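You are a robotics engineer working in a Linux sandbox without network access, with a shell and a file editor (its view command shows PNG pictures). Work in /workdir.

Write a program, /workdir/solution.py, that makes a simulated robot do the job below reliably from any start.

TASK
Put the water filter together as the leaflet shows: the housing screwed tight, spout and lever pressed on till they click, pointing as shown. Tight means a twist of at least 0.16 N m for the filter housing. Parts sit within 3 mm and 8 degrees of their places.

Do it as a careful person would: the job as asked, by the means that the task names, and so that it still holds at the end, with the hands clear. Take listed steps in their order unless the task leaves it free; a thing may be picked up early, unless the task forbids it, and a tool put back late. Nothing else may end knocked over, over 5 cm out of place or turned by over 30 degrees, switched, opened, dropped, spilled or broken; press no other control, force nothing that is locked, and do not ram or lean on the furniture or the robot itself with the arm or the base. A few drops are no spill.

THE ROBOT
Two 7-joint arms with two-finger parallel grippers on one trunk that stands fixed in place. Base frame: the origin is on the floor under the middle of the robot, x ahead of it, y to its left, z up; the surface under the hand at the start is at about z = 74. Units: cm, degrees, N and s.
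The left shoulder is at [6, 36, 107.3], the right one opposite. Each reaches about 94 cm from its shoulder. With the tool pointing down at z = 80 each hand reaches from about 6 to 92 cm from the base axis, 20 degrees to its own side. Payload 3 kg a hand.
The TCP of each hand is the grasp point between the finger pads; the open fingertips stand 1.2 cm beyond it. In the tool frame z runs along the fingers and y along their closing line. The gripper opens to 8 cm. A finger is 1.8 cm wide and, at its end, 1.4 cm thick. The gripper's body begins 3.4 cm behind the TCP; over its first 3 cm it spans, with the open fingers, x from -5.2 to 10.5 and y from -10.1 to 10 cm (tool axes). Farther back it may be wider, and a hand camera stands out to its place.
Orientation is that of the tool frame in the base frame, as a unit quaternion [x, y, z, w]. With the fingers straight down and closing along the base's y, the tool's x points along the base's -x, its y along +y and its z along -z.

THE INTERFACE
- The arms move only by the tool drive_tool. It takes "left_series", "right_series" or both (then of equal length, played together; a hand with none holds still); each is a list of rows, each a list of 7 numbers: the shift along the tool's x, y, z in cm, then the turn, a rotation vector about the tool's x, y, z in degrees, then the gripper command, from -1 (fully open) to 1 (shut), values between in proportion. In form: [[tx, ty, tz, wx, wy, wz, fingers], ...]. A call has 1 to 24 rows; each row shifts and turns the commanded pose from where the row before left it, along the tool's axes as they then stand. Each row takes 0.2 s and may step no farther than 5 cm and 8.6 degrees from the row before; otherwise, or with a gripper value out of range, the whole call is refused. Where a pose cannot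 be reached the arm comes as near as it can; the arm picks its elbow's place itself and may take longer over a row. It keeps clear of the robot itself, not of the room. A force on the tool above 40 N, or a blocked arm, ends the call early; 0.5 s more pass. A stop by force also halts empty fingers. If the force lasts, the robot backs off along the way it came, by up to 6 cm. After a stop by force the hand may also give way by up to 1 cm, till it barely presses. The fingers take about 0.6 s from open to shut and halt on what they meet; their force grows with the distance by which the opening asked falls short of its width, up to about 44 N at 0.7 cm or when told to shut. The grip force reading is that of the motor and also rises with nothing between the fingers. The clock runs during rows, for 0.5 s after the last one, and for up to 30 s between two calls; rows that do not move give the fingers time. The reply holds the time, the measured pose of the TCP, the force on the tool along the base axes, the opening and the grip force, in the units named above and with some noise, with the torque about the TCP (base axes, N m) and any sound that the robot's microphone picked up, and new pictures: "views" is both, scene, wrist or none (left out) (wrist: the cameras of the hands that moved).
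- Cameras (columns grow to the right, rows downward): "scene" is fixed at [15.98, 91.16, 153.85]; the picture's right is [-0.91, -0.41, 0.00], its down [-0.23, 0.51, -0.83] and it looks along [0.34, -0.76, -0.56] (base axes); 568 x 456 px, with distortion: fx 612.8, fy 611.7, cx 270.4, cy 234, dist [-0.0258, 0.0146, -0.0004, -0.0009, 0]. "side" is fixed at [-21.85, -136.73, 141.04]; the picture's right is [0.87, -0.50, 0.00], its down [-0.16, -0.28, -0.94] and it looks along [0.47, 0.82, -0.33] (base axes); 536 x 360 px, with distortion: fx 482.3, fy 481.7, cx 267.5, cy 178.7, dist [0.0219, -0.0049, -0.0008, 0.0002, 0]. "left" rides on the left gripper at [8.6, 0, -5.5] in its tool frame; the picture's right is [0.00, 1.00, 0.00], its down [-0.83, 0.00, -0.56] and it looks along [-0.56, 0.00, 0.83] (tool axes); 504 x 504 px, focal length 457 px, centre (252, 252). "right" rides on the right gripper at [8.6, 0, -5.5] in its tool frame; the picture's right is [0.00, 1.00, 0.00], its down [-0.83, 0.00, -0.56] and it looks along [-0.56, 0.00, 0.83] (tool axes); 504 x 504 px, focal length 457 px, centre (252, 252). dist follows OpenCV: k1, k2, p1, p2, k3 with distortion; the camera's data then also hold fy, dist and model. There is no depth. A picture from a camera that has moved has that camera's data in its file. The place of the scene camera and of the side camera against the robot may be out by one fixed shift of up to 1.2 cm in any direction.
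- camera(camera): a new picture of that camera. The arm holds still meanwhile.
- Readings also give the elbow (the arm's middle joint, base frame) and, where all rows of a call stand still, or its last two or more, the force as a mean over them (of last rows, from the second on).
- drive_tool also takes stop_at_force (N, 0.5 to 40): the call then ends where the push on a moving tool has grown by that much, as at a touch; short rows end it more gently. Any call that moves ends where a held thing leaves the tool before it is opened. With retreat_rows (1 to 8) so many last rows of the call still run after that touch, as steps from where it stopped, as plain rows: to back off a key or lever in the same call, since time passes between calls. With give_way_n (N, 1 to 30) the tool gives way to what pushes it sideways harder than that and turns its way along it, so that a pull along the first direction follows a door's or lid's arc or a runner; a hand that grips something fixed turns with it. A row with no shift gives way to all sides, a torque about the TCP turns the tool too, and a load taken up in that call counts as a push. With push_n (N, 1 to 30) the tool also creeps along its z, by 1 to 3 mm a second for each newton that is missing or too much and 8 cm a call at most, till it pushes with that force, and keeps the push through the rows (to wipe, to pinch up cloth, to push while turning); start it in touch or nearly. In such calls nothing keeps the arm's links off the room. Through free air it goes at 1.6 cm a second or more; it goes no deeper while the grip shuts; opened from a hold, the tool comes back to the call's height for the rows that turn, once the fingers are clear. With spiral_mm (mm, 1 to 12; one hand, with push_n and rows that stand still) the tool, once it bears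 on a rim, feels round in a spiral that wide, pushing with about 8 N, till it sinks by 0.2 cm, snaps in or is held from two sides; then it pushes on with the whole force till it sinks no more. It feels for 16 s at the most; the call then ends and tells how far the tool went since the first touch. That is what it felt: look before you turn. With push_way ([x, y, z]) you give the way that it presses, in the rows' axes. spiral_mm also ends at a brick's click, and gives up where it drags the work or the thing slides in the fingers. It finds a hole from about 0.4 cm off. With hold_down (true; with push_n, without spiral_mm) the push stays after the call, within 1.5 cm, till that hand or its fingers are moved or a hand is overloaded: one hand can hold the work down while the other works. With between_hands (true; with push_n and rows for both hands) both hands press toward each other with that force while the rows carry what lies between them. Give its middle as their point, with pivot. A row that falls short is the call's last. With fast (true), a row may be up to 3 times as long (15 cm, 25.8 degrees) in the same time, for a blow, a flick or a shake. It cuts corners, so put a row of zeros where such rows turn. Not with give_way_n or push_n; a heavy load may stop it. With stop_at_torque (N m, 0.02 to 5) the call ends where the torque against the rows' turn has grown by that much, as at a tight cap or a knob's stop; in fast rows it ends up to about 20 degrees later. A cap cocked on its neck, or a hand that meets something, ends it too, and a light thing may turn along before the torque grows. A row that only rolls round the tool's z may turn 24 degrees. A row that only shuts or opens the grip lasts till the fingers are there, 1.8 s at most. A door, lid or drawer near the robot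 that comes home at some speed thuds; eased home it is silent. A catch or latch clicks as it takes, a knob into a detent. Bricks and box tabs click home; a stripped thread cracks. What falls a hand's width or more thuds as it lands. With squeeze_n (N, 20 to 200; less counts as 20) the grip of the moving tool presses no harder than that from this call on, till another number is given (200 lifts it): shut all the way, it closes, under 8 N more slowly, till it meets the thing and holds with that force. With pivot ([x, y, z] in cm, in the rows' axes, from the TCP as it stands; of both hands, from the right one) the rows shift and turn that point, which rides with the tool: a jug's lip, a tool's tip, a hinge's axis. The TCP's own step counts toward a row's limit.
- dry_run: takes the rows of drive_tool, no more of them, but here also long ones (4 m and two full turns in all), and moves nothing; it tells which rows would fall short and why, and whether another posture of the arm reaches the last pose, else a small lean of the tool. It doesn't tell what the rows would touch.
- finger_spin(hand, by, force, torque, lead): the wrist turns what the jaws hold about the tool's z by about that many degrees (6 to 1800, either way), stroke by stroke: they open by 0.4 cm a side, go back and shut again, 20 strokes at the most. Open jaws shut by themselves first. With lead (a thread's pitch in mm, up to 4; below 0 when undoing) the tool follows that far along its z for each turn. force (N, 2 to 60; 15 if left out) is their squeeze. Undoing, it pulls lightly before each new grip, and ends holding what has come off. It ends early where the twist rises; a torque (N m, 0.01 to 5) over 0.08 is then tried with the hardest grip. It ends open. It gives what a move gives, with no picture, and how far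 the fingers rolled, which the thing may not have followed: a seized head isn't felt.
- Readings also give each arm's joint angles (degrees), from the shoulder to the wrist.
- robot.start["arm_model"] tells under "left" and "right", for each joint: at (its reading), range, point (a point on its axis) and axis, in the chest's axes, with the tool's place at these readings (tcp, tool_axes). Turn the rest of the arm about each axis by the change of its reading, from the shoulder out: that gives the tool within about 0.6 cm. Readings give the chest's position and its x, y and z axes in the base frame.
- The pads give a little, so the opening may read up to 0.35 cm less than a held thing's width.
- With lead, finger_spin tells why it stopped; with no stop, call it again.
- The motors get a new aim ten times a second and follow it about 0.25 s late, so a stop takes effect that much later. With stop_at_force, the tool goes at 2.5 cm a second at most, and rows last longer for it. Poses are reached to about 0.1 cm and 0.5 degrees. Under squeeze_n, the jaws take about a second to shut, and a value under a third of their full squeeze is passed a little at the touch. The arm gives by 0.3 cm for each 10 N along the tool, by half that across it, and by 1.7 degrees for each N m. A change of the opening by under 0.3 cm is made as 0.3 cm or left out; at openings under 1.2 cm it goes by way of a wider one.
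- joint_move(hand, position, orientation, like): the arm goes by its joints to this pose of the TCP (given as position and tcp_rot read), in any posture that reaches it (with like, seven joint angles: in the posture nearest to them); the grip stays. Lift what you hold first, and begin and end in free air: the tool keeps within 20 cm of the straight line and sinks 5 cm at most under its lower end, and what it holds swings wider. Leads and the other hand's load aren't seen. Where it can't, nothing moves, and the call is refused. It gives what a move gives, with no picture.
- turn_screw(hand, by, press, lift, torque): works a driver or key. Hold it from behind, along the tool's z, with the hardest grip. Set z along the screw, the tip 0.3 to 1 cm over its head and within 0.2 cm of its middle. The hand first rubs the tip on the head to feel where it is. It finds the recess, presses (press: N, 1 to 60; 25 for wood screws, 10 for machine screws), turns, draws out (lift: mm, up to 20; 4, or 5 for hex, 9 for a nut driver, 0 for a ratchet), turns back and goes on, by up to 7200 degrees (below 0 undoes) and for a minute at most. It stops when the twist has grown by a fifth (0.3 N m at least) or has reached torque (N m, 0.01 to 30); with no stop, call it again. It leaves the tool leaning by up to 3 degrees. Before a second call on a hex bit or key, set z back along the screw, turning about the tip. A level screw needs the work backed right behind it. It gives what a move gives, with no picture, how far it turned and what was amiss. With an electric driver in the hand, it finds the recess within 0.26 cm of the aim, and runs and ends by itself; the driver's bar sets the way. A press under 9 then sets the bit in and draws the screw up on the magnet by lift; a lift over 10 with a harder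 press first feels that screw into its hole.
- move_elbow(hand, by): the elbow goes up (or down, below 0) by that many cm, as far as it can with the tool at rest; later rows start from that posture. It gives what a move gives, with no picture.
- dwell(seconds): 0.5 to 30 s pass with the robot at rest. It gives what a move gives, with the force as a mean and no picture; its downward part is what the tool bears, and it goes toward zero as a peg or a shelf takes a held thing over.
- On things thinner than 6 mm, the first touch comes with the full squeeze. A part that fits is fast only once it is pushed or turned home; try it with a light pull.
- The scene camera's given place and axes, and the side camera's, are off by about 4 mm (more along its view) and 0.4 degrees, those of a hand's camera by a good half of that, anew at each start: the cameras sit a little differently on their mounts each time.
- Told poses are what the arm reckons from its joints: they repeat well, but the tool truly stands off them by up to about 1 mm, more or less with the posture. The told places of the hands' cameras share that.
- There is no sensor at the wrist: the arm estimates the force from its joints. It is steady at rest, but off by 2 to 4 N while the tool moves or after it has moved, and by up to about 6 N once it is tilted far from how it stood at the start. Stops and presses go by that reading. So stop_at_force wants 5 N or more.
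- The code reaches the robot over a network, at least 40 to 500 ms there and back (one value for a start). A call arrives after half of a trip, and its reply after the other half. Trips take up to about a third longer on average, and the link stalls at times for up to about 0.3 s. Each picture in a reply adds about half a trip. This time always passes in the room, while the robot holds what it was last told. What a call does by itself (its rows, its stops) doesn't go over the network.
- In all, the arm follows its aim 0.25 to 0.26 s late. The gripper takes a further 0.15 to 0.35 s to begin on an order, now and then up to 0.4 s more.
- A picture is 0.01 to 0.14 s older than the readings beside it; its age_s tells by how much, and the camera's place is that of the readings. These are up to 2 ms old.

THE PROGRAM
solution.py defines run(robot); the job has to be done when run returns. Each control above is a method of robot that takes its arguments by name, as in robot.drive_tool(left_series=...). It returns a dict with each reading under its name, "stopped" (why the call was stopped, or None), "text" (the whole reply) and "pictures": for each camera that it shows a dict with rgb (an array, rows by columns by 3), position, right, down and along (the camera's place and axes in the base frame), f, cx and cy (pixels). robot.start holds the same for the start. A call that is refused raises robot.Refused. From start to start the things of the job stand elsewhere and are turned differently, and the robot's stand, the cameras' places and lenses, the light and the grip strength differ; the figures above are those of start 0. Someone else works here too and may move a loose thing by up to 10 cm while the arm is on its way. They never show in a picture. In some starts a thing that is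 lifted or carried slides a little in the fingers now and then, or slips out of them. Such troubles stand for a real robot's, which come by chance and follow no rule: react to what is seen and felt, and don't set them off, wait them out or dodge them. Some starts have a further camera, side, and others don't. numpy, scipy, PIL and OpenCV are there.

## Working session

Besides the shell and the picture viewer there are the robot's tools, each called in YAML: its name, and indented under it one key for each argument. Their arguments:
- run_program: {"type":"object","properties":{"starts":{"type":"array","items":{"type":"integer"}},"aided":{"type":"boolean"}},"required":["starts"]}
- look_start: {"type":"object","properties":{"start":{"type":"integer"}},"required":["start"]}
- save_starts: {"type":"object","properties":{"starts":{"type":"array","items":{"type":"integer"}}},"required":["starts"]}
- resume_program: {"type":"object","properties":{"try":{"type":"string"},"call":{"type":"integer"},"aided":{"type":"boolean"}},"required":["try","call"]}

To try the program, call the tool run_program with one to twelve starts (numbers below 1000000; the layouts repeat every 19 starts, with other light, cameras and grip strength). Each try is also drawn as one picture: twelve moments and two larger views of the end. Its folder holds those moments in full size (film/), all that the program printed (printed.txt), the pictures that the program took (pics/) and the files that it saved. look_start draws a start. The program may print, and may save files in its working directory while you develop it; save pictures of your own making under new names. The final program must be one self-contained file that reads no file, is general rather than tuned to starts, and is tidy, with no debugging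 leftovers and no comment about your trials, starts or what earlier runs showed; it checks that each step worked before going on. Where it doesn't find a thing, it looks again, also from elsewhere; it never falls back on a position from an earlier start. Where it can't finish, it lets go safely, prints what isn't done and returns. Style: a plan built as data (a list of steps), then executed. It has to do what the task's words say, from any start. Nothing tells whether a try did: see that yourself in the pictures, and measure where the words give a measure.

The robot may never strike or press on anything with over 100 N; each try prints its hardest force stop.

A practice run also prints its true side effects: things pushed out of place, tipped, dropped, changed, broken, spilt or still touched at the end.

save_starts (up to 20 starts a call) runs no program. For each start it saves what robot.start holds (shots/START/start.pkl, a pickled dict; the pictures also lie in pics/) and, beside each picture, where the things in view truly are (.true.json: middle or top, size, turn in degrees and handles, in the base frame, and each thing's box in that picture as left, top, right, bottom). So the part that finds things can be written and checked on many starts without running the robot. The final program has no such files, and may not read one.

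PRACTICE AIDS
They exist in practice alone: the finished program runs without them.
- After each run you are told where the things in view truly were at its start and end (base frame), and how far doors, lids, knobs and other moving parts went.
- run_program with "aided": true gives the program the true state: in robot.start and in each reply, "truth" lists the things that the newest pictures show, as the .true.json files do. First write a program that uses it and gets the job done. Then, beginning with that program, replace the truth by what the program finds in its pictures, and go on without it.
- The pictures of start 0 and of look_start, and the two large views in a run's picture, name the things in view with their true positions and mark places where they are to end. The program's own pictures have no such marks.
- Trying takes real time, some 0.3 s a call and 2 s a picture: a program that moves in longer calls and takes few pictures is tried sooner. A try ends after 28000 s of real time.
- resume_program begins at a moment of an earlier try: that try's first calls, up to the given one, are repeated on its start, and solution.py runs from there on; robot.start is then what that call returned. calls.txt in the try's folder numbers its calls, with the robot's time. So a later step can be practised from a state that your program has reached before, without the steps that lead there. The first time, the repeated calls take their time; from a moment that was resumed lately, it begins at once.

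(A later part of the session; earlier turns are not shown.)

```bash
cd /workdir/dev && ls && wc -l src/* && cat src/a_geometry.py src/b_solids.py src/c_chain.py
```

```text
all.py
build.sh
c1.py
col.py
ed.py
exp_head.py
g1.py
g2.py
g3.py
geo.py
head0.py
k1.py
k2.py
k3.py
k4.py
k5.py
k6.py
k7.py
k8.py
k9.py
leaf_all.png
lib.py
list.py
list.txt
m1.png
m2.png
mont.py
mountL1.npy
o1.txt
o2.txt
old
p1.py
src
t1.py
t2.py
t3.py
t4.py
t5.py
t6.py
t7.py
t8.py
t9.py
tail.py
v0.py
   93 src/a_geometry.py
  186 src/b_solids.py
   78 src/c_chain.py
   59 src/d_parts.py
  156 src/e_vision.py
  131 src/f_find.py
   95 src/g_arm.py
  203 src/h_planning.py
  347 src/i_job.py
 1348 total
import functools
import itertools
from typing import NamedTuple

import cv2
import numpy as np
from scipy.spatial.transform import Rotation

X, Y, Z = np.eye(3)


def first(items):
    return items[0]


def unit(v):
    v = np.asarray(v, float)
    return v / np.maximum(np.linalg.norm(v, axis=-1, keepdims=True), 1e-12)


def frame(position=(0, 0, 0), rotation=np.eye(3)):
    pose = np.eye(4)
    pose[:3, :3], pose[:3, 3] = rotation, position
    return pose


def shift(x=0.0, y=0.0, z=0.0):
    return frame((x, y, z))


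def turn(axis, degrees):
    return frame(rotation=Rotation.from_rotvec(np.radians(degrees) * np.asarray(axis, float)).as_matrix())


def inverse(pose):
    return frame(-pose[:3, :3].T @ pose[:3, 3], pose[:3, :3].T)


def carry(pose, points):
    """The points of a frame, in the frame that it stands in."""
    return np.asarray(points, float) @ pose[:3, :3].T + pose[:3, 3]


def raised(pose, height):
    return shift(z=height) @ pose


def at_level(pose, z):
    return raised(pose, z - pose[2, 3])


def rotation_between(start, end):
    """Rotation vector in degrees, in the axes of start."""
    return np.degrees(Rotation.from_matrix(start[:3, :3].T @ end[:3, :3]).as_rotvec())


def distance(a, b):
    return float(np.linalg.norm(a[:3, 3] - b[:3, 3]))


def angle(a, b):
    return float(np.linalg.norm(rotation_between(a, b)))


def wrap(degrees):
    return (degrees + 180) % 360 - 180


def heading(pose):
    return float(np.degrees(np.arctan2(pose[1, 0], pose[0, 0])))


def lean(pose):
    """Degrees between the z of the pose and straight up."""
    return float(np.degrees(np.arccos(np.clip(pose[2, 2], -1, 1))))


def between(start, end, spin=0.0, stride=4.0, swing=7.5):
    """Poses on the straight way from start to end, `spin` degrees of the turn being about the vertical."""
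    rest = rotation_between(start, turn(Z, -spin) @ end)
    count = int(max(np.ceil(distance(start, end) / stride), np.ceil((abs(spin) + np.linalg.norm(rest)) / swing), 1))
    return [frame(start[:3, 3] + (end[:3, 3] - start[:3, 3]) * part,
                  (turn(Z, spin * part) @ start @ turn(rest, part))[:3, :3])
            for part in np.arange(1, count + 1) / count]


def spin_between(start, end):
    """The part of the turn from start to end that is about the vertical, in degrees."""
    q = Rotation.from_matrix(end[:3, :3] @ start[:3, :3].T).as_quat()
    return float(wrap(2 * np.degrees(np.arctan2(q[2], q[3]))))


DOWN = turn(Y, 180)


# ---------------------------------------------------------------- solids

def spread(low, high, spacing):
    return np.linspace(low, high, int(np.ceil(abs(high - low) / spacing)) + 1)


def along(corners, spacing, least=2):
    """Evenly spaced points on a line through the corners, and its direction at each."""
    corners = np.asarray(corners, float)
    run = np.r_[0, np.cumsum(np.linalg.norm(np.diff(corners, axis=0), axis=1))]
    count = max(int(run[-1] / spacing), least)
    at = (np.arange(count) + 0.5) * run[-1] / count
    before, points, after = [np.column_stack([np.interp(at + step, run, c) for c in corners.T])
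                             for step in (-0.02, 0.0, 0.02)]
    return points, unit(after - before)


class Solid:
    """A cylinder along the z of the frame `at`; a `core` stretches it into a box with rounded corners."""

    def __init__(self, radius, low, high, paint=None, bore=0.0, lead_in=0.0, bevel=(0.0, 0.0), core=(0.0, 0.0),
                 at=np.eye(4), rims=True):
        self.radius, self.low, self.high, self.paint = radius, low, high, paint
        self.bore, self.lead_in, self.bevel, self.core, self.at, self.has_rims = bore, lead_in, bevel, core, at, rims
        self.profile = sorted({(radius - bevel[0], low), (radius, low + bevel[0]),
                               (radius, high - bevel[1]), (radius - bevel[1], high)})
        self.hull = np.vstack([self.ring(r, z, 22.5) for r, z in self.profile])
        self.mouth = self.ring(bore, high, 22.5)

    def ring(self, radius, z, step=7.5):
        """The corners of a closed level outline."""
        arc = np.radians(np.arange(0, 91, step))
        corners = [(sx * self.core[0] + radius * np.cos(a), sy * self.core[1] + radius * np.sin(a), z)
                   for k, (sx, sy) in enumerate([(1, 1), (-1, 1), (-1, -1), (1, -1)]) for a in arc + k * np.pi / 2]
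        return carry(self.at, corners + corners[:1])

    def gap(self, points):
        """How far the points are outside the solid."""
        p = (points - self.at[:3, 3]) @ self.at[:3, :3]
        x, y, z = np.abs(p[..., 0]) - self.core[0], np.abs(p[..., 1]) - self.core[1], p[..., 2]
        r = np.hypot(np.maximum(x, 0), np.maximum(y, 0)) + np.minimum(np.maximum(x, y), 0)
        side, end = r - self.radius, np.maximum(self.low - z, z - self.high)
        if self.bore:
            side = np.maximum(side, self.bore + np.clip(end + self.lead_in, 0, self.lead_in) - r)
        gap = np.hypot(np.maximum(side, 0), np.maximum(end, 0)) + np.minimum(np.maximum(side, end), 0)
        if any(self.bevel):
            corner = np.maximum(self.low - z + self.bevel[0], z - self.high + self.bevel[1])
            gap = np.maximum(gap, (r - self.radius + corner) * 0.707)
        return gap

    def skin(self, spacing):
        reach = np.add(self.core, self.radius)
        grid = np.stack(np.meshgrid(*[spread(-r, r, spacing) for r in reach], [self.low, self.high]), -1)
        faces = carry(self.at, grid.reshape(-1, 3))
        walls = [along(self.ring(self.radius, z), spacing, 6)[0] for z in spread(self.low, self.high, spacing)]
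        return np.vstack(walls + [faces[self.gap(faces) < 0.01]])

    def hides(self, points, eye):
        """Which of the points the solid hides from the eye."""
        ways = unit(eye - points)
        p, w = (points - self.at[:3, 3]) @ self.at[:3, :3], ways @ self.at[:3, :3] + 1e-9
        x, y = np.add(self.core, self.radius)
        cuts = (np.array([[[-x, -y, self.low]], [[x, y, self.high]]]) - p) / w
        enter = np.maximum(cuts.min(0).max(1), 0.1)
        leave = np.minimum(cuts.max(0).min(1), np.linalg.norm(eye - points, axis=1))
        hit = enter < leave
        depths = np.linspace(enter[hit], leave[hit], 16)[..., None]
        hit[hit] = self.gap(points[hit] + depths * ways[hit]).min(0) < -0.012
        return hit

    def rims(self):
        mouths = {(self.bore + self.lead_in - depth, z + way * depth)
                  for z, way in ((self.low, 1), (self.high, -1)) for depth in (0, self.lead_in) if self.bore}
        return [along(self.ring(r, z), 0.3, 28) for r, z in self.profile + sorted(mouths) if self.has_rims]

    def edges(self, eye):
        """The rims, and the two lines at which the wall turns away from the eye."""
        x, y, _ = carry(inverse(self.at), eye)
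        if any(self.core) or np.hypot(x, y) <= self.radius:
            return self.rims
        sides = np.arctan2(y, x) + np.array([1, -1]) * np.arccos(self.radius / np.hypot(x, y))
        ends = self.low + self.bevel[0], self.high - self.bevel[1]
        lines = [[(self.radius * np.cos(a), self.radius * np.sin(a), z) for z in ends] for a in sides]
        return self.rims + [along(carry(self.at, line), 0.25, 1) for line in lines]


def box(low, high, paint=None, corner=0.0, at=np.eye(4), **more):
    middle, half = np.add(low, high) / 2, np.subtract(high, low) / 2
    return Solid(corner, low[2], high[2], paint, core=tuple(half[:2] - corner), at=at @ shift(*middle[:2]), **more)


def rod(start, end, radius, paint=None):
    way = np.subtract(end, start)
    rotation = Rotation.align_vectors([way], [Z])[0].as_matrix()
    return Solid(radius, 0, np.linalg.norm(way), paint, at=frame(start, rotation), rims=False)


class Shape:
    """A rigid body made of solids."""

    def __init__(self, solids, spacing=0.6):
        self.solids, self.spacing = solids, spacing
        self.hull = np.vstack([solid.hull for solid in solids])
        bulk = [np.prod(np.add(solid.core, solid.radius)) * (solid.high - solid.low) for solid in solids]
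        self.middle = np.average([solid.hull.mean(0) for solid in solids], axis=0, weights=bulk)

    def skin(self):
        return np.vstack([solid.skin(self.spacing) for solid in self.solids])

    def gap(self, points):
        return np.min([solid.gap(points) for solid in self.solids], axis=0)

    def edges(self, eye):
        points, ways = zip(*[edge for solid in self.solids for edge in solid.edges(eye)])
        return np.vstack(points), np.vstack(ways)


class Thing(NamedTuple):
    """A shape at a pose."""
    shape: Shape
    pose: np.ndarray

    @property
    def middle(self):
        return carry(self.pose, self.shape.middle)

    @property
    def hull(self):
        return carry(self.pose, self.shape.hull)

    @property
    def skin(self):
        return carry(self.pose, self.shape.skin)

    def moved(self, motion):
        return Thing(self.shape, motion @ self.pose)

    def gap(self, points):
        return self.shape.gap(carry(inverse(self.pose), points))

    def hides(self, points, eye):
        back = inverse(self.pose)
        points, eye = carry(back, points), carry(back, eye)
        return np.any([solid.hides(points, eye) for solid in self.shape.solids if solid.paint != "glass"], axis=0)


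# ---------------------------------------------------------------- the hand

CAMERA = shift(8.56, 0, -5.43) @ turn(Y, -34.2) @ turn(Z, 90)
PAD_MIDDLE = 0.3

PALM = Shape([
    box((-2.0, -10.2, -5.5), (2.0, 10.2, -3.4)),
    box((-2.5, -10.4, -8.0), (2.5, 10.4, -5.5), corner=1.0),
    box((-3.2, -10.6, -12.5), (3.2, 10.6, -8.0), corner=2.5),
    box((-5.3, -1.8, -8.3), (-2.0, 1.8, -4.3)),
    box((-1.45, -1.35, -2.8), (1.45, 1.35, 0.0), at=CAMERA),
    rod((9.0, 0, -6.9), (2.5, 0, -9.8), 0.7),
    Solid(4.8, -27.0, -10.0),
    box((0, -3.2, -15.0), (9.4, 3.2, -10.8), at=turn(Z, 135)),
], spacing=2.0)


class Fingers(Shape):
    """Both fingers at an opening. Their edges are the straight ones of the dark pads."""

    PAD_EDGES = np.array([[(0.672, 0.186, 1.148), (0.685, 0.836, 1.154)],
                          [(0.806, 0.936, 0.999), (0.835, 0.928, -0.301)],
                          [(0.754, 0.793, -0.503), (-0.796, 0.785, -0.514)],
                          [(-0.937, 0.104, -0.445), (-0.928, 0.708, -0.466)],
                          [(-0.917, 0.004, -0.309), (-0.893, -0.008, 0.189)]])

    def __init__(self, opening):
        half = self.half = opening / 2
        pad = (-0.9, half, -0.5), (0.9, half + 1.45, 1.2)
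        root = (-1.05, half + 0.8, -3.5), (1.05, half + 2.6, -0.5)
        super().__init__([box(*corners, at=turn(Z, side)) for corners in (pad, root) for side in (0, 180)])

    def edges(self, eye):
        points, ways = zip(*[along((line + self.half * Y) * (1, side, 1), 1.0, 12)
                             for line in self.PAD_EDGES for side in (1, -1)])
        return np.vstack(points), np.vstack(ways)


# ---------------------------------------------------------------- arm kinematics

class Chain:
    """The joints of one arm. All methods take a batch of postures or poses."""

    EASY = np.array([0.0, 10.0, 8.0, 110.0, 0.0, 60.0, -45.0])
    PULL = np.array([0.0, 0.0, 1.0, 0.0, 0.3, 0.0, 0.0])

    def __init__(self, model, chest):
        self.at = np.array(model["at"], float)
        self.low, self.high = np.array(model["range"], float).T
        self.points = carry(chest, model["point"])
        self.axes = unit(np.array(model["axis"]) @ chest[:3, :3].T)
        self.tool = chest @ frame(model["tcp"], np.array(model["tool_axes"]).T)
        self.shoulder = self.points[0]

    def forward(self, joints):
        """Tool poses, and a point and the direction of each joint's axis."""
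        moved = np.tile(np.eye(4), (len(joints), 1, 1))
        points, axes = [], []
        for k, change in enumerate(np.radians(joints - self.at).T):
            points.append(moved[:, :3, :3] @ self.points[k] + moved[:, :3, 3])
            axes.append(moved[:, :3, :3] @ self.axes[k])
            cross = np.cross(np.eye(3), self.axes[k])
            step = np.tile(np.eye(4), (len(joints), 1, 1))
            step[:, :3, :3] += np.multiply.outer(np.sin(change), cross)
            step[:, :3, :3] += np.multiply.outer(1 - np.cos(change), cross @ cross)
            step[:, :3, 3] = self.points[k] - step[:, :3, :3] @ self.points[k]
            moved = moved @ step
        return moved @ self.tool, np.stack(points, 1), np.stack(axes, 1)

    def solve(self, poses, joints, steps, pull=0.0):
        """Move the postures toward the poses. Gives them, and how many degrees each has to spare."""
        for _ in range(steps):
            tool, points, axes = self.forward(joints)
            twist = Rotation.from_matrix(poses[:, :3, :3] @ tool[:, :3, :3].transpose(0, 2, 1)).as_rotvec()
            error = np.hstack([(poses[:, :3, 3] - tool[:, :3, 3]) / 30, twist])
            rate = np.concatenate([np.cross(axes, tool[:, None, :3, 3] - points) / 30, axes], 2).transpose(0, 2, 1)
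            wish = np.radians(pull * self.PULL * (self.EASY - joints))[..., None]
            damped = rate @ rate.transpose(0, 2, 1) + 2e-3 * np.eye(6)
            change = wish + rate.transpose(0, 2, 1) @ np.linalg.solve(damped, error[..., None] - rate @ wish)
            change = np.degrees(change[..., 0])
            change /= np.maximum(np.abs(change).max(1, keepdims=True) / 25, 1)
            joints = np.clip(joints + change, self.low, self.high)
        spare = np.minimum(joints - self.low, self.high - joints)
        spare[:, 3] = np.minimum(joints[:, 3] - 32, 2 * (self.high[3] - joints[:, 3]))
        return joints, np.where(np.linalg.norm(error, axis=1) < 0.02, spare.min(1), -90.0)

    def postures(self, poses):
        """The elbow-up posture for each pose, and its degrees to spare."""
        poses = np.asarray(poses)
        joints = np.tile(self.EASY, (len(poses), 1))
        reach = poses[:, :3, 3] - 20 * poses[:, :3, 2] - self.shoulder
        joints[:, 0] = np.degrees(np.arctan2(reach[:, 1], reach[:, 0])) * np.sign(self.axes[0][2])
        tool, _, axes = self.forward(joints)
        left_over = Rotation.from_matrix(poses[:, :3, :3] @ tool[:, :3, :3].transpose(0, 2, 1)).as_quat()
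        roll = 2 * np.degrees(np.arctan2((left_over[:, :3] * axes[:, 6]).sum(1), left_over[:, 3]))
        joints[:, 6] = np.clip(joints[:, 6] + wrap(roll), self.low[6], self.high[6])
        joints, _ = self.solve(poses, joints, 14, pull=0.4)
        return self.solve(poses, joints, 3)

    def follow(self, path, joints):
        """The postures along a path from the given one, and the least degrees to spare at each."""
        postures, spares, joints = [], [], np.array([joints], float)
        for pose in path:
            joints, spare = self.solve(pose[None], joints, 3)
            postures.append(joints[0])
            spares.append(spare[0])
        return np.array(postures), np.array(spares)

    def balls(self, joints):
        """Centres of balls that cover the forearm and the wrist, in each posture."""
        _, points, axes = self.forward(joints)
        elbow, wrist = points[:, 3], points[:, 5]
        along = [wrist + (elbow - wrist) * part for part in (0.0, 0.2, 0.4, 0.6, 0.8, 1.0)]
        return np.stack(along + [wrist + side * axes[:, 5] for side in (-5.0, 5.0)], 1)
```

```bash
cd /workdir/dev && cat src/d_parts.py src/e_vision.py
```

```text
# ---------------------------------------------------------------- the parts, each standing as it does in the filter

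TABLE = 74.0
POST, SOCKET, STEM = shift(-3.3, 0), shift(5.2, 1.8), shift(4.5, -2.6)
ARCH = [(2.7 - 2.7 * np.cos(a), 0, 8.6 + 2.7 * np.sin(a)) for a in np.radians(np.arange(0, 181, 15))] + [(5.4, 0, 7.3)]

BASE = Shape([
    box((-8.4, -5.3, 0), (8.4, 5.3, 2.6), "pale", corner=4.9, bevel=(0.2, 0.4)),
    Solid(3.0, 2.6, 3.8, "pale", bore=2.735, at=POST),
    Solid(0.6, 2.6, 5.8, "pale", bevel=(0, 0.12), at=POST),
    Solid(1.05, 2.6, 4.63, "pale", bore=0.58, at=SOCKET),
    Solid(0.745, 2.6, 3.14, "pale", at=STEM),
    Solid(0.29, 3.14, 3.96, "pale", at=STEM),
    rod((-3.3, 5.3, 1.2), (-3.3, 7.1, 1.2), 0.3, "pale")])
SEAL = Shape([Solid(1.3, 0, 1.2, "red", bore=0.63, lead_in=0.12, bevel=(0.1, 0.1))])
CARTRIDGE = Shape([Solid(1.7, 0, 7.3, "dark", bore=0.65, lead_in=0.15, bevel=(0.15, 0.15))])
SLEEVE = Shape([Solid(2.5, 0, 8.4, "pale", bore=1.76, lead_in=0.1, bevel=(0.1, 0.1))])
STOPPER = Shape([Solid(0.55, 0, 1.0, "blue"), Solid(2.4, 1.0, 1.35, "blue"),
                 Solid(0.9, 1.35, 2.6, "blue", bevel=(0, 0.1))])
HOUSING = Shape([Solid(3.6, 0, 1.4, "blue", bore=3.1), Solid(3.5, 1.4, 11.0, "glass", bevel=(0, 0.4)),
                 Solid(1.9, 11.0, 13.0, "blue")])
SPOUT = Shape([Solid(0.5, 0, 1.6, "chrome"), Solid(0.95, 1.6, 3.1, "chrome"), rod((0, 0, 3.1), ARCH[0], 0.45, "chrome")]
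              + [rod(a, b, 0.45, "chrome") for a, b in zip(ARCH, ARCH[1:])])
LEVER = Shape([Solid(1.25, 0, 1.8, "blue", bevel=(0, 0.1)), box((-0.3, -3.35, 0.7), (0.3, -1.0, 1.7), "blue", corner=0.1)])
STAND = Shape([box((-7, -3, 0), (7, 3, 1.1), "wood")]
              + [Solid(1.3, 1.1, 2.7, "wood", bore=0.6, at=shift(x)) for x in (2.0, -4.3)])
LEAFLET = Shape([box((0, -22, 0), (10, 22, 30.5), "pale", at=turn(Y, 30))], spacing=1.5)

IN_STAND = shift(2.0, 0, 1.37) @ turn(Y, 3)


def resting(shape, *turns):
    """The poses in which a shape lies on the table after each of the turns, its middle over the origin."""
    return [shift(*-carry(pose, shape.middle)[:2], -carry(pose, shape.hull)[:, 2].min()) @ pose for pose in turns]


class Kind(NamedTuple):
    """What a thing looks like and how it can lie. Round things are the same after any turn about their z."""
    name: str
    shape: Shape
    paint: str
    tips: list
    round: bool = False


UPRIGHT, LYING, UPSIDE_DOWN = np.eye(4), turn(Y, 90), turn(Y, 180)
KINDS = {kind.name: kind for kind in [
    Kind("base", BASE, "pale", [UPRIGHT]),
    Kind("housing", HOUSING, "glass", [LYING, UPRIGHT], True),
    Kind("stand", STAND, "wood", [UPRIGHT]),
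    Kind("sleeve", SLEEVE, "pale", [UPRIGHT, LYING], True),
    Kind("cartridge", CARTRIDGE, "dark", [UPRIGHT, LYING], True),
    Kind("stopper", STOPPER, "blue", [UPRIGHT, turn(Y, 27), UPSIDE_DOWN, turn(Y, 141)], True),
    Kind("lever", LEVER, "blue", [UPRIGHT, UPSIDE_DOWN]),
    Kind("seal", SEAL, "red", [UPRIGHT, LYING], True),
    Kind("spout", SPOUT, "chrome", [turn(X, 90), turn(X, -90)]),
]}


# ---------------------------------------------------------------- pictures

PAINTS = {name: np.uint16(1 << bit) for bit, name in enumerate(
    ["any", "table", "chrome", "red", "wood", "blue", "glass", "pale", "dark"])}


def filled(like, pixels):
    """A mask as large as `like`, with the convex hull of the pixels set."""
    corners = cv2.convexHull(np.rint(np.clip(pixels, -2000, 2000) * 16).astype(np.int32))
    return cv2.fillConvexPoly(np.zeros(like.shape[:2], np.uint8), corners, 1, shift=4)


class View:
    """A picture of a hand camera, with the pose that it was taken from and what of the robot is in the way."""

    def __init__(self, picture, pose, in_front):
        self.rgb, self.focal = picture["rgb"], picture["f"]
        self.centre = np.array([picture["cx"], picture["cy"]]) - 0.5
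        self.size = np.array(self.rgb.shape[1::-1])
        self.pose, self.eye, self.in_front = pose, pose[:3, 3], in_front
        self.smooth = cv2.GaussianBlur(self.rgb.astype(np.float32), (0, 0), 0.8)

    def project(self, points):
        p = (points - self.eye) @ self.pose[:3, :3]
        return p[..., :2] / np.maximum(p[..., 2:], 0.1) * self.focal + self.centre

    def faces(self, points):
        return bool(((points - self.eye) @ self.pose[:3, 2]).max() > 1)

    def shows(self, pixels, margin=0):
        return ((pixels >= margin) & (pixels <= self.size - 1 - margin)).all(-1)

    def scale(self, point):
        """Pixels to the centimetre at a point."""
        return self.focal / max((point - self.eye) @ self.pose[:3, 2], 5.0)

    def sample(self, layer, pixels, border=cv2.BORDER_REPLICATE):
        return cv2.remap(layer, pixels.astype(np.float32), None, cv2.INTER_LINEAR, borderMode=border)

    def silhouette(self, things):
        """Which pixels the things cover."""
        cover = np.zeros(self.rgb.shape[:2], np.uint8)
        for thing in things:
            for solid in thing.shape.solids:
                corners = carry(thing.pose, solid.hull)
                cover |= filled(cover, self.project(corners)) * self.faces(corners)
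        return cover > 0

    def paints(self):
        """For each pixel the paints that it may have, as bits. Colours are taken against the wood of the table."""
        tone = np.log(self.smooth + 4)
        red, blue = tone[..., 0] - tone[..., 1], tone[..., 2] - tone[..., 1]
        wood = (red > 0) & (red < 0.3) & (blue > -0.7) & (blue < -0.12) & (red < -0.9 * blue)
        tone -= np.median(tone[wood], axis=0) if wood.mean() > 0.03 else np.log([150, 130, 100])
        red, cold, light = tone[..., 0] - tone[..., 1], tone[..., 2] - tone[..., 0], tone[..., 1]
        table = (np.abs(cold) < 0.11) & (np.abs(red) < 0.09) & (light > -0.9)
        masks = {"table": table, "chrome": ~table | (np.abs(light) > 0.4), "red": (red > 0.4) & (cold < -0.25),
                 "wood": (cold < -0.15) & (red > 0.08) & (red < 0.4), "blue": cold > 0.7,
                 "glass": (cold > 0.33) & (light > -0.9), "pale": (cold > 0.11) & (cold < 0.52) & (light > -0.7),
                 "dark": (light < -0.55) & (cold > 0.05) & (cold < 0.7)}
        return sum(mask * PAINTS[name] for name, mask in masks.items())

    def edge_strength(self, pixels, across, reach):
        """How strong an edge runs across each given way, at half pixels from -reach to reach. From 0 to 1."""
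        steps = np.arange(-reach - 1, reach + 1.1, 0.5)[:, None]
        sideways = across[:, None, ::-1] * (1, -1)
        line = pixels[:, None] + steps * across[:, None]
        colours = np.mean([self.sample(self.smooth, line + k * sideways) for k in (-1.5, 0.0, 1.5)], axis=0)
        change = np.linalg.norm(colours[:, 4:] - colours[:, :-4], axis=2) / (colours[:, 2:-2].mean(2) + 40)
        return change ** 2 / (change ** 2 + 0.07 ** 2) * 0.8 + 0.2 * change / (change + 0.5)


# ---------------------------------------------------------------- fitting a shape to the edges in pictures

class Outline:
    """The visible edges of a thing in some views, and how they would move with it about the frame `hinge`."""

    def __init__(self, thing, views, others, hinge, reach):
        self.reach = reach
        rates, strengths = [np.zeros((0, 6))], [np.zeros((0, 4 * reach + 1))]
        for view in views:
            points, ways = thing.shape.edges(carry(inverse(thing.pose), view.eye))
            points, ways = carry(thing.pose, points), ways @ thing.pose[:3, :3].T
            seen = view.shows(view.project(points), 3)
            for blocker in others + view.in_front:
                seen[seen] = ~blocker.hides(points[seen], view.eye)
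            if not seen.any():
                continue
            points, ways = points[seen], ways[seen]
            pixels = view.project(points)
            across = unit(view.project(points + 0.01 * ways) - pixels)[:, ::-1] * (1, -1)
            axes = hinge[:3, :3].T
            flows = list(axes) + [np.radians(np.cross(axis, points - hinge[:3, 3])) for axis in axes]
            rates.append(np.column_stack([((view.project(points + 0.01 * flow) - pixels) * across).sum(1) / 0.01
                                          for flow in flows]))
            strengths.append(view.edge_strength(pixels, across, reach))
        self.rates, strength = np.vstack(rates), np.vstack(strengths)
        self.count = len(self.rates)
        before, here, after = strength[:, :-2], strength[:, 1:-1], strength[:, 2:]
        self.peaks = np.where((here > before) & (here >= after), here, 0.0)
        self.places = (np.arange(1 - 2 * reach, 2 * reach)
                       + np.clip((before - after) / np.minimum(2 * (before + after - 2 * here), -1e-9), -1, 1)) / 2

    def search(self, doubt):
        """The change, out of a grid over the three most doubtful ways, that lays most edges on edges."""
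        sway = doubt * np.sqrt(np.mean(self.rates ** 2, axis=0))
        ways = [k for k in np.argsort(-sway)[:3] if sway[k] > 0.7]
        counts = [int(np.clip(2 * sway[k], 2, 9)) for k in ways]
        changes = np.zeros((int(np.prod([2 * n + 1 for n in counts])), 6))
        changes[:, ways] = list(itertools.product(*[np.linspace(-2.5, 2.5, 2 * n + 1) for n in counts]))
        blur = max([1.0] + [1.5 * sway[k] / n for k, n in zip(ways, counts)])
        bell = np.exp(-0.5 * (np.arange(-int(5 * blur), int(5 * blur) + 1) / (2 * blur)) ** 2)
        worth = np.max([w * np.roll(self.peaks, k - len(bell) // 2, 1) for k, w in enumerate(bell)], axis=0)
        some = np.arange(0, self.count, self.count // 400 + 1)
        bins = np.rint(2 * (changes * doubt) @ self.rates[some].T).astype(int) + 2 * self.reach - 1
        score = worth[some, np.clip(bins, 0, worth.shape[1] - 1)].mean(1) - 0.004 * (changes ** 2).sum(1)
        return changes[score.argmax()] * doubt

    def nearest(self, change, slack):
        """For each point after the change: the pixels to its likeliest edge, and how much that counts."""
        misses = self.places - (self.rates @ change)[:, None]
        worth = self.peaks / (1 + (misses / slack) ** 2)
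        pick = np.arange(self.count), worth.argmax(1)
        return misses[pick], worth[pick] / (1 + (misses[pick] / slack) ** 2)

    def settle(self, doubt, so_far, slack):
        """The change that weighs the edges against the pose first believed, which lies `so_far` behind."""
        change, belief = np.zeros(6), np.diag(doubt ** -2.0)
        for wide in (2.0, 1.5, 1.0, 1.0):
            misses, weights = self.nearest(change, wide * slack)
            weighted = self.rates.T * weights * min(1.0, 60 / self.count)
            change += np.linalg.solve(weighted @ self.rates + belief, weighted @ misses - belief @ (so_far + change))
        return change


def fit(thing, views, others, doubt, hinge=None, solid=True):
    """Lay the thing on the pictures' edges. Gives it, and the share of its visible edges that the pictures bear out.

    `doubt` is how far it may be off, along (cm) and about (degrees) the axes of `hinge`.
    """
    hinge = frame(thing.middle) if hinge is None else hinge
    doubt, total = np.maximum(doubt, 1e-4), np.zeros(6)
    slack = 1.0 if len(views) == 1 else 1.8
    size = np.linalg.norm(thing.hull - hinge[:3, 3], axis=1).max()
    sway = max(doubt[:3].max(), np.radians(doubt[3:].max()) * size) * max(view.scale(thing.middle) for view in views)
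    now = thing
    for search in (1.0, 0.25, 0.0, 0.0):
        outline = Outline(now, views, others + [now] * solid, hinge, int(min(3 * search * sway, 90)) + 6)
        if outline.count < 12:
            return thing, 0.0
        total += outline.search(search * doubt) if search else outline.settle(doubt, total, slack)
        now = thing.moved(hinge @ frame(total[:3]) @ turn(total[3:], 1) @ inverse(hinge))
    return now, float(outline.nearest(np.zeros(6), 2 * slack)[1].mean())
```

```bash
cd /workdir/dev && cat src/f_find.py src/g_arm.py
```

```text
# ---------------------------------------------------------------- finding things

CELL = 0.5
GROUND = np.stack(np.meshgrid(spread(15, 110, CELL), spread(-75, 75, CELL), [TABLE], indexing="ij"), -1)[:, :, 0]
ON_TABLE = np.array([0.4, 0.4, 0.1, 0.3, 0.3, 4.0])


def blurred(layer, width):
    return cv2.GaussianBlur(layer.astype(np.float32), (0, 0), width / CELL)


class Search:
    """Looks through some views for things, leaving out the pixels that known things account for."""

    def __init__(self, views, known):
        self.views, self.known = views, []
        self.codes = [np.where(view.silhouette(view.in_front), 0, view.paints | PAINTS["any"]) for view in views]
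        self.account_for(*known)

    def account_for(self, *things):
        self.known += things
        for view, codes in zip(self.views, self.codes):
            codes[view.silhouette(things)] = 0

    def from_above(self, paint, height):
        """For each cell, at a height over the table: in how many views it has the paint, and how many show it."""
        counts = 0
        for view, codes in zip(self.views, self.codes):
            layers = np.dstack([codes & PAINTS[paint] > 0, codes > 0]).astype(np.float32)
            counts = counts + view.sample(layers, view.project(GROUND + height * Z), cv2.BORDER_CONSTANT)
        return counts[..., 0], counts[..., 1]

    def likeness(self, thing, offsets=np.zeros((1, 3))):
        """At each offset: the share of the silhouette with the right paint, less the share of its halo with it."""
        breadth = np.prod(np.sort(np.ptp(thing.shape.hull, axis=0))[:2])
        grain, tally = np.clip(breadth / 80, 0.2, 0.5), np.zeros((4, len(offsets)))
        halo = int(round(0.7 / grain))
        for view, codes in zip(self.views, self.codes):
            corners, step = view.project(thing.hull), grain * view.scale(thing.middle)
            if not view.shows(corners, -10).any() or np.ptp(corners) > 1500:
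                continue
            low = corners.min(0) - (halo + 1) * step
            wanted = np.zeros(np.ceil(np.ptp(corners, axis=0)[::-1] / step).astype(int) + 2 * halo + 3, np.uint16)
            holes = np.zeros_like(wanted)
            for solid in thing.shape.solids:
                wanted |= filled(holes, (view.project(carry(thing.pose, solid.hull)) - low) / step) * PAINTS[solid.paint]
                if solid.bore and solid.paint == "pale":
                    holes |= filled(holes, (view.project(carry(thing.pose, solid.mouth)) - low) / step)
            around = (cv2.dilate(wanted, np.ones((2 * halo + 1,) * 2)) > 0) & (wanted == 0)
            shifts = view.project(thing.middle + offsets) - view.project(thing.middle)
            for row, cells in ((0, (wanted > 0) & (holes == 0)), (2, around)):
                pixels = low + np.argwhere(cells)[:, ::-1] * step + shifts[:, None]
                seen = cv2.remap(codes, pixels.astype(np.float32), None, cv2.INTER_NEAREST)
                paint = np.bitwise_or.reduce(wanted, axis=None) if row else wanted[cells]
                tally[row:row + 2] += np.count_nonzero([seen & paint, seen], axis=2) * grain ** 2
        return tally[0] / np.maximum(tally[1], 0.3 * breadth) - 0.7 * tally[2] / (tally[3] + 0.3)

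    def spots(self, kind, rest, area):
        """The few places in the area with a patch of the kind's paint and size."""
        hull = carry(rest, kind.shape.hull)
        width = np.sqrt(np.prod(np.ptp(hull[:, :2], axis=0))) / 2
        painted, shown = self.from_above(kind.paint, hull[:, 2].max() * 0.55)
        share = [blurred(painted, w) / (blurred(shown, w) + 0.1) for w in (0.7 * width, 1.7 * width)]
        patch = share[0] - share[1]
        peaks = np.argwhere((patch == cv2.dilate(patch, np.ones((7, 7)))) & (patch > 0.08) & (shown > 0.9) & area)
        return [GROUND[i, j] for i, j in peaks[np.argsort(-patch[tuple(peaks.T)])][:8]]

    def scan(self, shape, spot, rest, yaws):
        """For each yaw, the best likeness near the spot and the thing that has it."""
        reach = 1.0 + np.ptp(carry(rest, shape.hull)[:, :2], axis=0).max() / 5
        offsets = np.array(list(itertools.product(*[np.linspace(-reach, reach, 11)] * 2, [0])))
        for yaw in yaws:
            thing = Thing(shape, frame(spot) @ turn(Z, yaw) @ rest)
            scores = self.likeness(thing, offsets)
            yield scores.max(), thing.moved(frame(offsets[scores.argmax()]))

    def judge(self, thing, doubt=ON_TABLE):
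        """Fit the thing to the edges. Gives a score, which is about 1.5 for a true find, and the thing."""
        thing, support = fit(thing, self.views, self.known, doubt)
        return self.likeness(thing)[0] + support, thing

    def find(self, kind, area):
        """The score and the place of the likeliest thing of this kind in the area."""
        judged = [(0.0, None)]
        for number, rest in enumerate(resting(kind.shape, *kind.tips)):
            yaws = [0] if kind.round and abs(rest[2, 2]) > 0.99 else range(0, 360, 15)
            guesses = [guess for spot in self.spots(kind, rest, area) for guess in self.scan(kind.shape, spot, rest, yaws)]
            for likeness, guess in sorted(guesses, key=first)[::-1][:4]:
                if likeness > max(0.3, max(judged, key=first)[0] - 1.0):
                    score, thing = self.judge(guess)
                    judged.append((score - 0.08 * (number > 0), thing))
        self.judged = judged
        return max(judged, key=first)

    def table_top(self):
        """The cells within the edges of the table."""
        wood, shown = self.from_above("table", 0)
        sure = cv2.morphologyEx((wood > 0.75 * shown + 0.1).astype(np.uint8), cv2.MORPH_OPEN, np.ones((5, 5)))
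        _, labels, stats, _ = cv2.connectedComponentsWithStats(sure)
        wood = np.isin(labels, 1 + np.flatnonzero(stats[1:, cv2.CC_STAT_AREA] * CELL ** 2 > 200))
        return np.outer(wood.any(1), wood.any(0))

    def clutter(self, top):
        """Points of what else may stand on the table: where no view sees through to the wood."""
        points = []
        for height in (1.5, 3.5, 5.0):
            wood, shown = self.from_above("table", height)
            taken = cv2.morphologyEx(((wood < 0.3) & (shown > 0.7) & top).astype(np.uint8), cv2.MORPH_OPEN, np.ones((4, 4)))
            points.append(GROUND[::3, ::3][taken[::3, ::3] > 0] + height * Z)
        return np.vstack(points)

    def leaflets(self):
        """The leaflets: paper that rises behind a long straight foot on the table."""
        (table, shown), (paper, _) = self.from_above("table", 0), self.from_above("pale", 0)
        table, paper = [(layer / (shown + 1e-3)).astype(np.float32) for layer in (table, paper)]
        foot = np.roll(table, 2, 0) * np.roll(paper, -2, 0) * np.roll(paper, -6, 0)
        foot -= 0.5 * np.roll(table, -2, 0) + 0.5 * np.roll(table, -6, 0)
        yaws, steps, lengths = range(-14, 15), spread(-21, 21, CELL), []
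        for yaw in yaws:
            line = np.zeros((len(steps),) * 2, np.float32)
            cells = carry(turn(Z, yaw), np.outer(steps, Y))[:, :2] / CELL + len(steps) // 2
            np.add.at(line, tuple(np.rint(cells).astype(int).T), CELL)
            lengths.append(cv2.filter2D(foot, -1, line, borderType=cv2.BORDER_CONSTANT) - 0.03 * abs(yaw))
        lengths, found = np.array(lengths), []
        while lengths.max() > 7:
            k, i, j = np.unravel_index(lengths.argmax(), lengths.shape)
            found.append(Thing(LEAFLET, frame(GROUND[i, j]) @ turn(Z, yaws[k])))
            lengths[:, :, max(j - len(steps), 0):j + len(steps)] = 0
        return found


# ---------------------------------------------------------------- one arm

class Trouble(Exception):
    """Something did not go as it should. The step may be tried again."""


class Arm:
    """One arm with its gripper and camera. `aim` is where the tool is taken to be, `load` what it holds (tool frame)."""

    def __init__(self, robot, side):
        start = robot.start
        self.robot, self.side = robot, side
        self.chain = Chain(start["arm_model"][side], frame(start["chest position"], np.array(start["chest axes"]).T))
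        self.park = shift(38, 52 if side == "left" else -52, TABLE + 34) @ DOWN
        self.mount, self.mount_support = CAMERA, 0.7
        self.opening, self.load = 8.0, None
        self.read(start)
        self.aim = self.pose

    def read(self, reply):
        def reading(name):
            return np.array(reply[f"{self.side}_{name}"], float)

        self.pose = frame(reading("position"), Rotation.from_quat(reading("tcp_rot")).as_matrix())
        self.joints, self.width = reading("joint angles"), float(reading("width"))
        self.force, self.torque = reading("contact_force"), reading("wrist_torque")
        self.heard = str(reply.get("heard") or "")
        return reply.get("stopped")

    @property
    def held(self):
        return self.load.moved(self.aim)

    def play(self, path, **options):
        """Go through the poses. Gives the reason if the robot stopped early."""
        for begin in range(0, len(path), 24):
            rows = []
            for pose in path[begin:begin + 24]:
                step = np.r_[(inverse(self.aim) @ pose)[:3, 3], rotation_between(self.aim, pose), 1 - self.opening / 4]
                rows.append(step.tolist())
                self.aim = pose
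            stopped = self.read(self.robot.drive_tool(**{f"{self.side}_series": rows}, **options))
            if stopped or "push_n" in options:
                self.aim = self.pose
            if stopped:
                return stopped
        return None

    def follow(self, path):
        """Go through the poses in free air."""
        stopped = self.play(path)
        if stopped or distance(self.pose, path[-1]) > 1.5 or angle(self.pose, path[-1]) > 4:
            self.aim = self.pose
            raise Trouble(f"the {self.side} arm did not get where it should: {stopped or 'out of reach'}")

    def line(self, goal):
        self.follow(between(self.aim, goal))

    def feel_to(self, goal, force, last_stride=0.2):
        """Go straight to the goal, slowly at the end, and stop at a touch. Gives the centimetres still to go."""
        path = between(self.aim, goal, stride=last_stride, swing=2.0)
        quick = max(len(path) - int(1.2 / last_stride), 0)
        self.play(path[:quick][::-2][::-1] + path[quick:], stop_at_force=force)
        return distance(self.aim, goal)

    def jaws(self, opening):
        self.opening = float(np.clip(opening, 0, 8))
        self.play([self.aim])

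    def jump(self, goal, joints):
        """Go by the joints, into the given posture."""
        try:
            stopped = self.read(self.robot.joint_move(
                hand=self.side, position=goal[:3, 3].tolist(), like=joints.tolist(),
                orientation=Rotation.from_matrix(goal[:3, :3]).as_quat().tolist()))
        except self.robot.Refused as refusal:
            stopped = str(refusal)
        self.aim = self.pose
        if stopped:
            raise Trouble(f"the {self.side} arm did not get where it should: {stopped}")

    def look(self):
        """Take a picture. The finger pads in it tell how the camera really sits on its mount."""
        picture = self.robot.camera(camera=self.side)["pictures"][self.side]
        axes = Rotation.from_matrix(np.array([picture[name] for name in ("right", "down", "along")]).T)
        self.aim = frame(picture["position"], axes.as_matrix()) @ inverse(CAMERA)
        fingers = Thing(Fingers(self.width), np.eye(4))
        if self.load is None and self.mount_support < 0.86:
            doubt = np.array([0.17, 0.17, 0.3, 0.03, 0.03, 0.15])
            seen, support = fit(fingers, [View(picture, CAMERA, [])], [], doubt, CAMERA, solid=False)
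            if support > self.mount_support:
                self.mount, self.mount_support = inverse(seen.pose) @ CAMERA, support
        return View(picture, self.aim @ self.mount, [fingers.moved(self.aim)])
```

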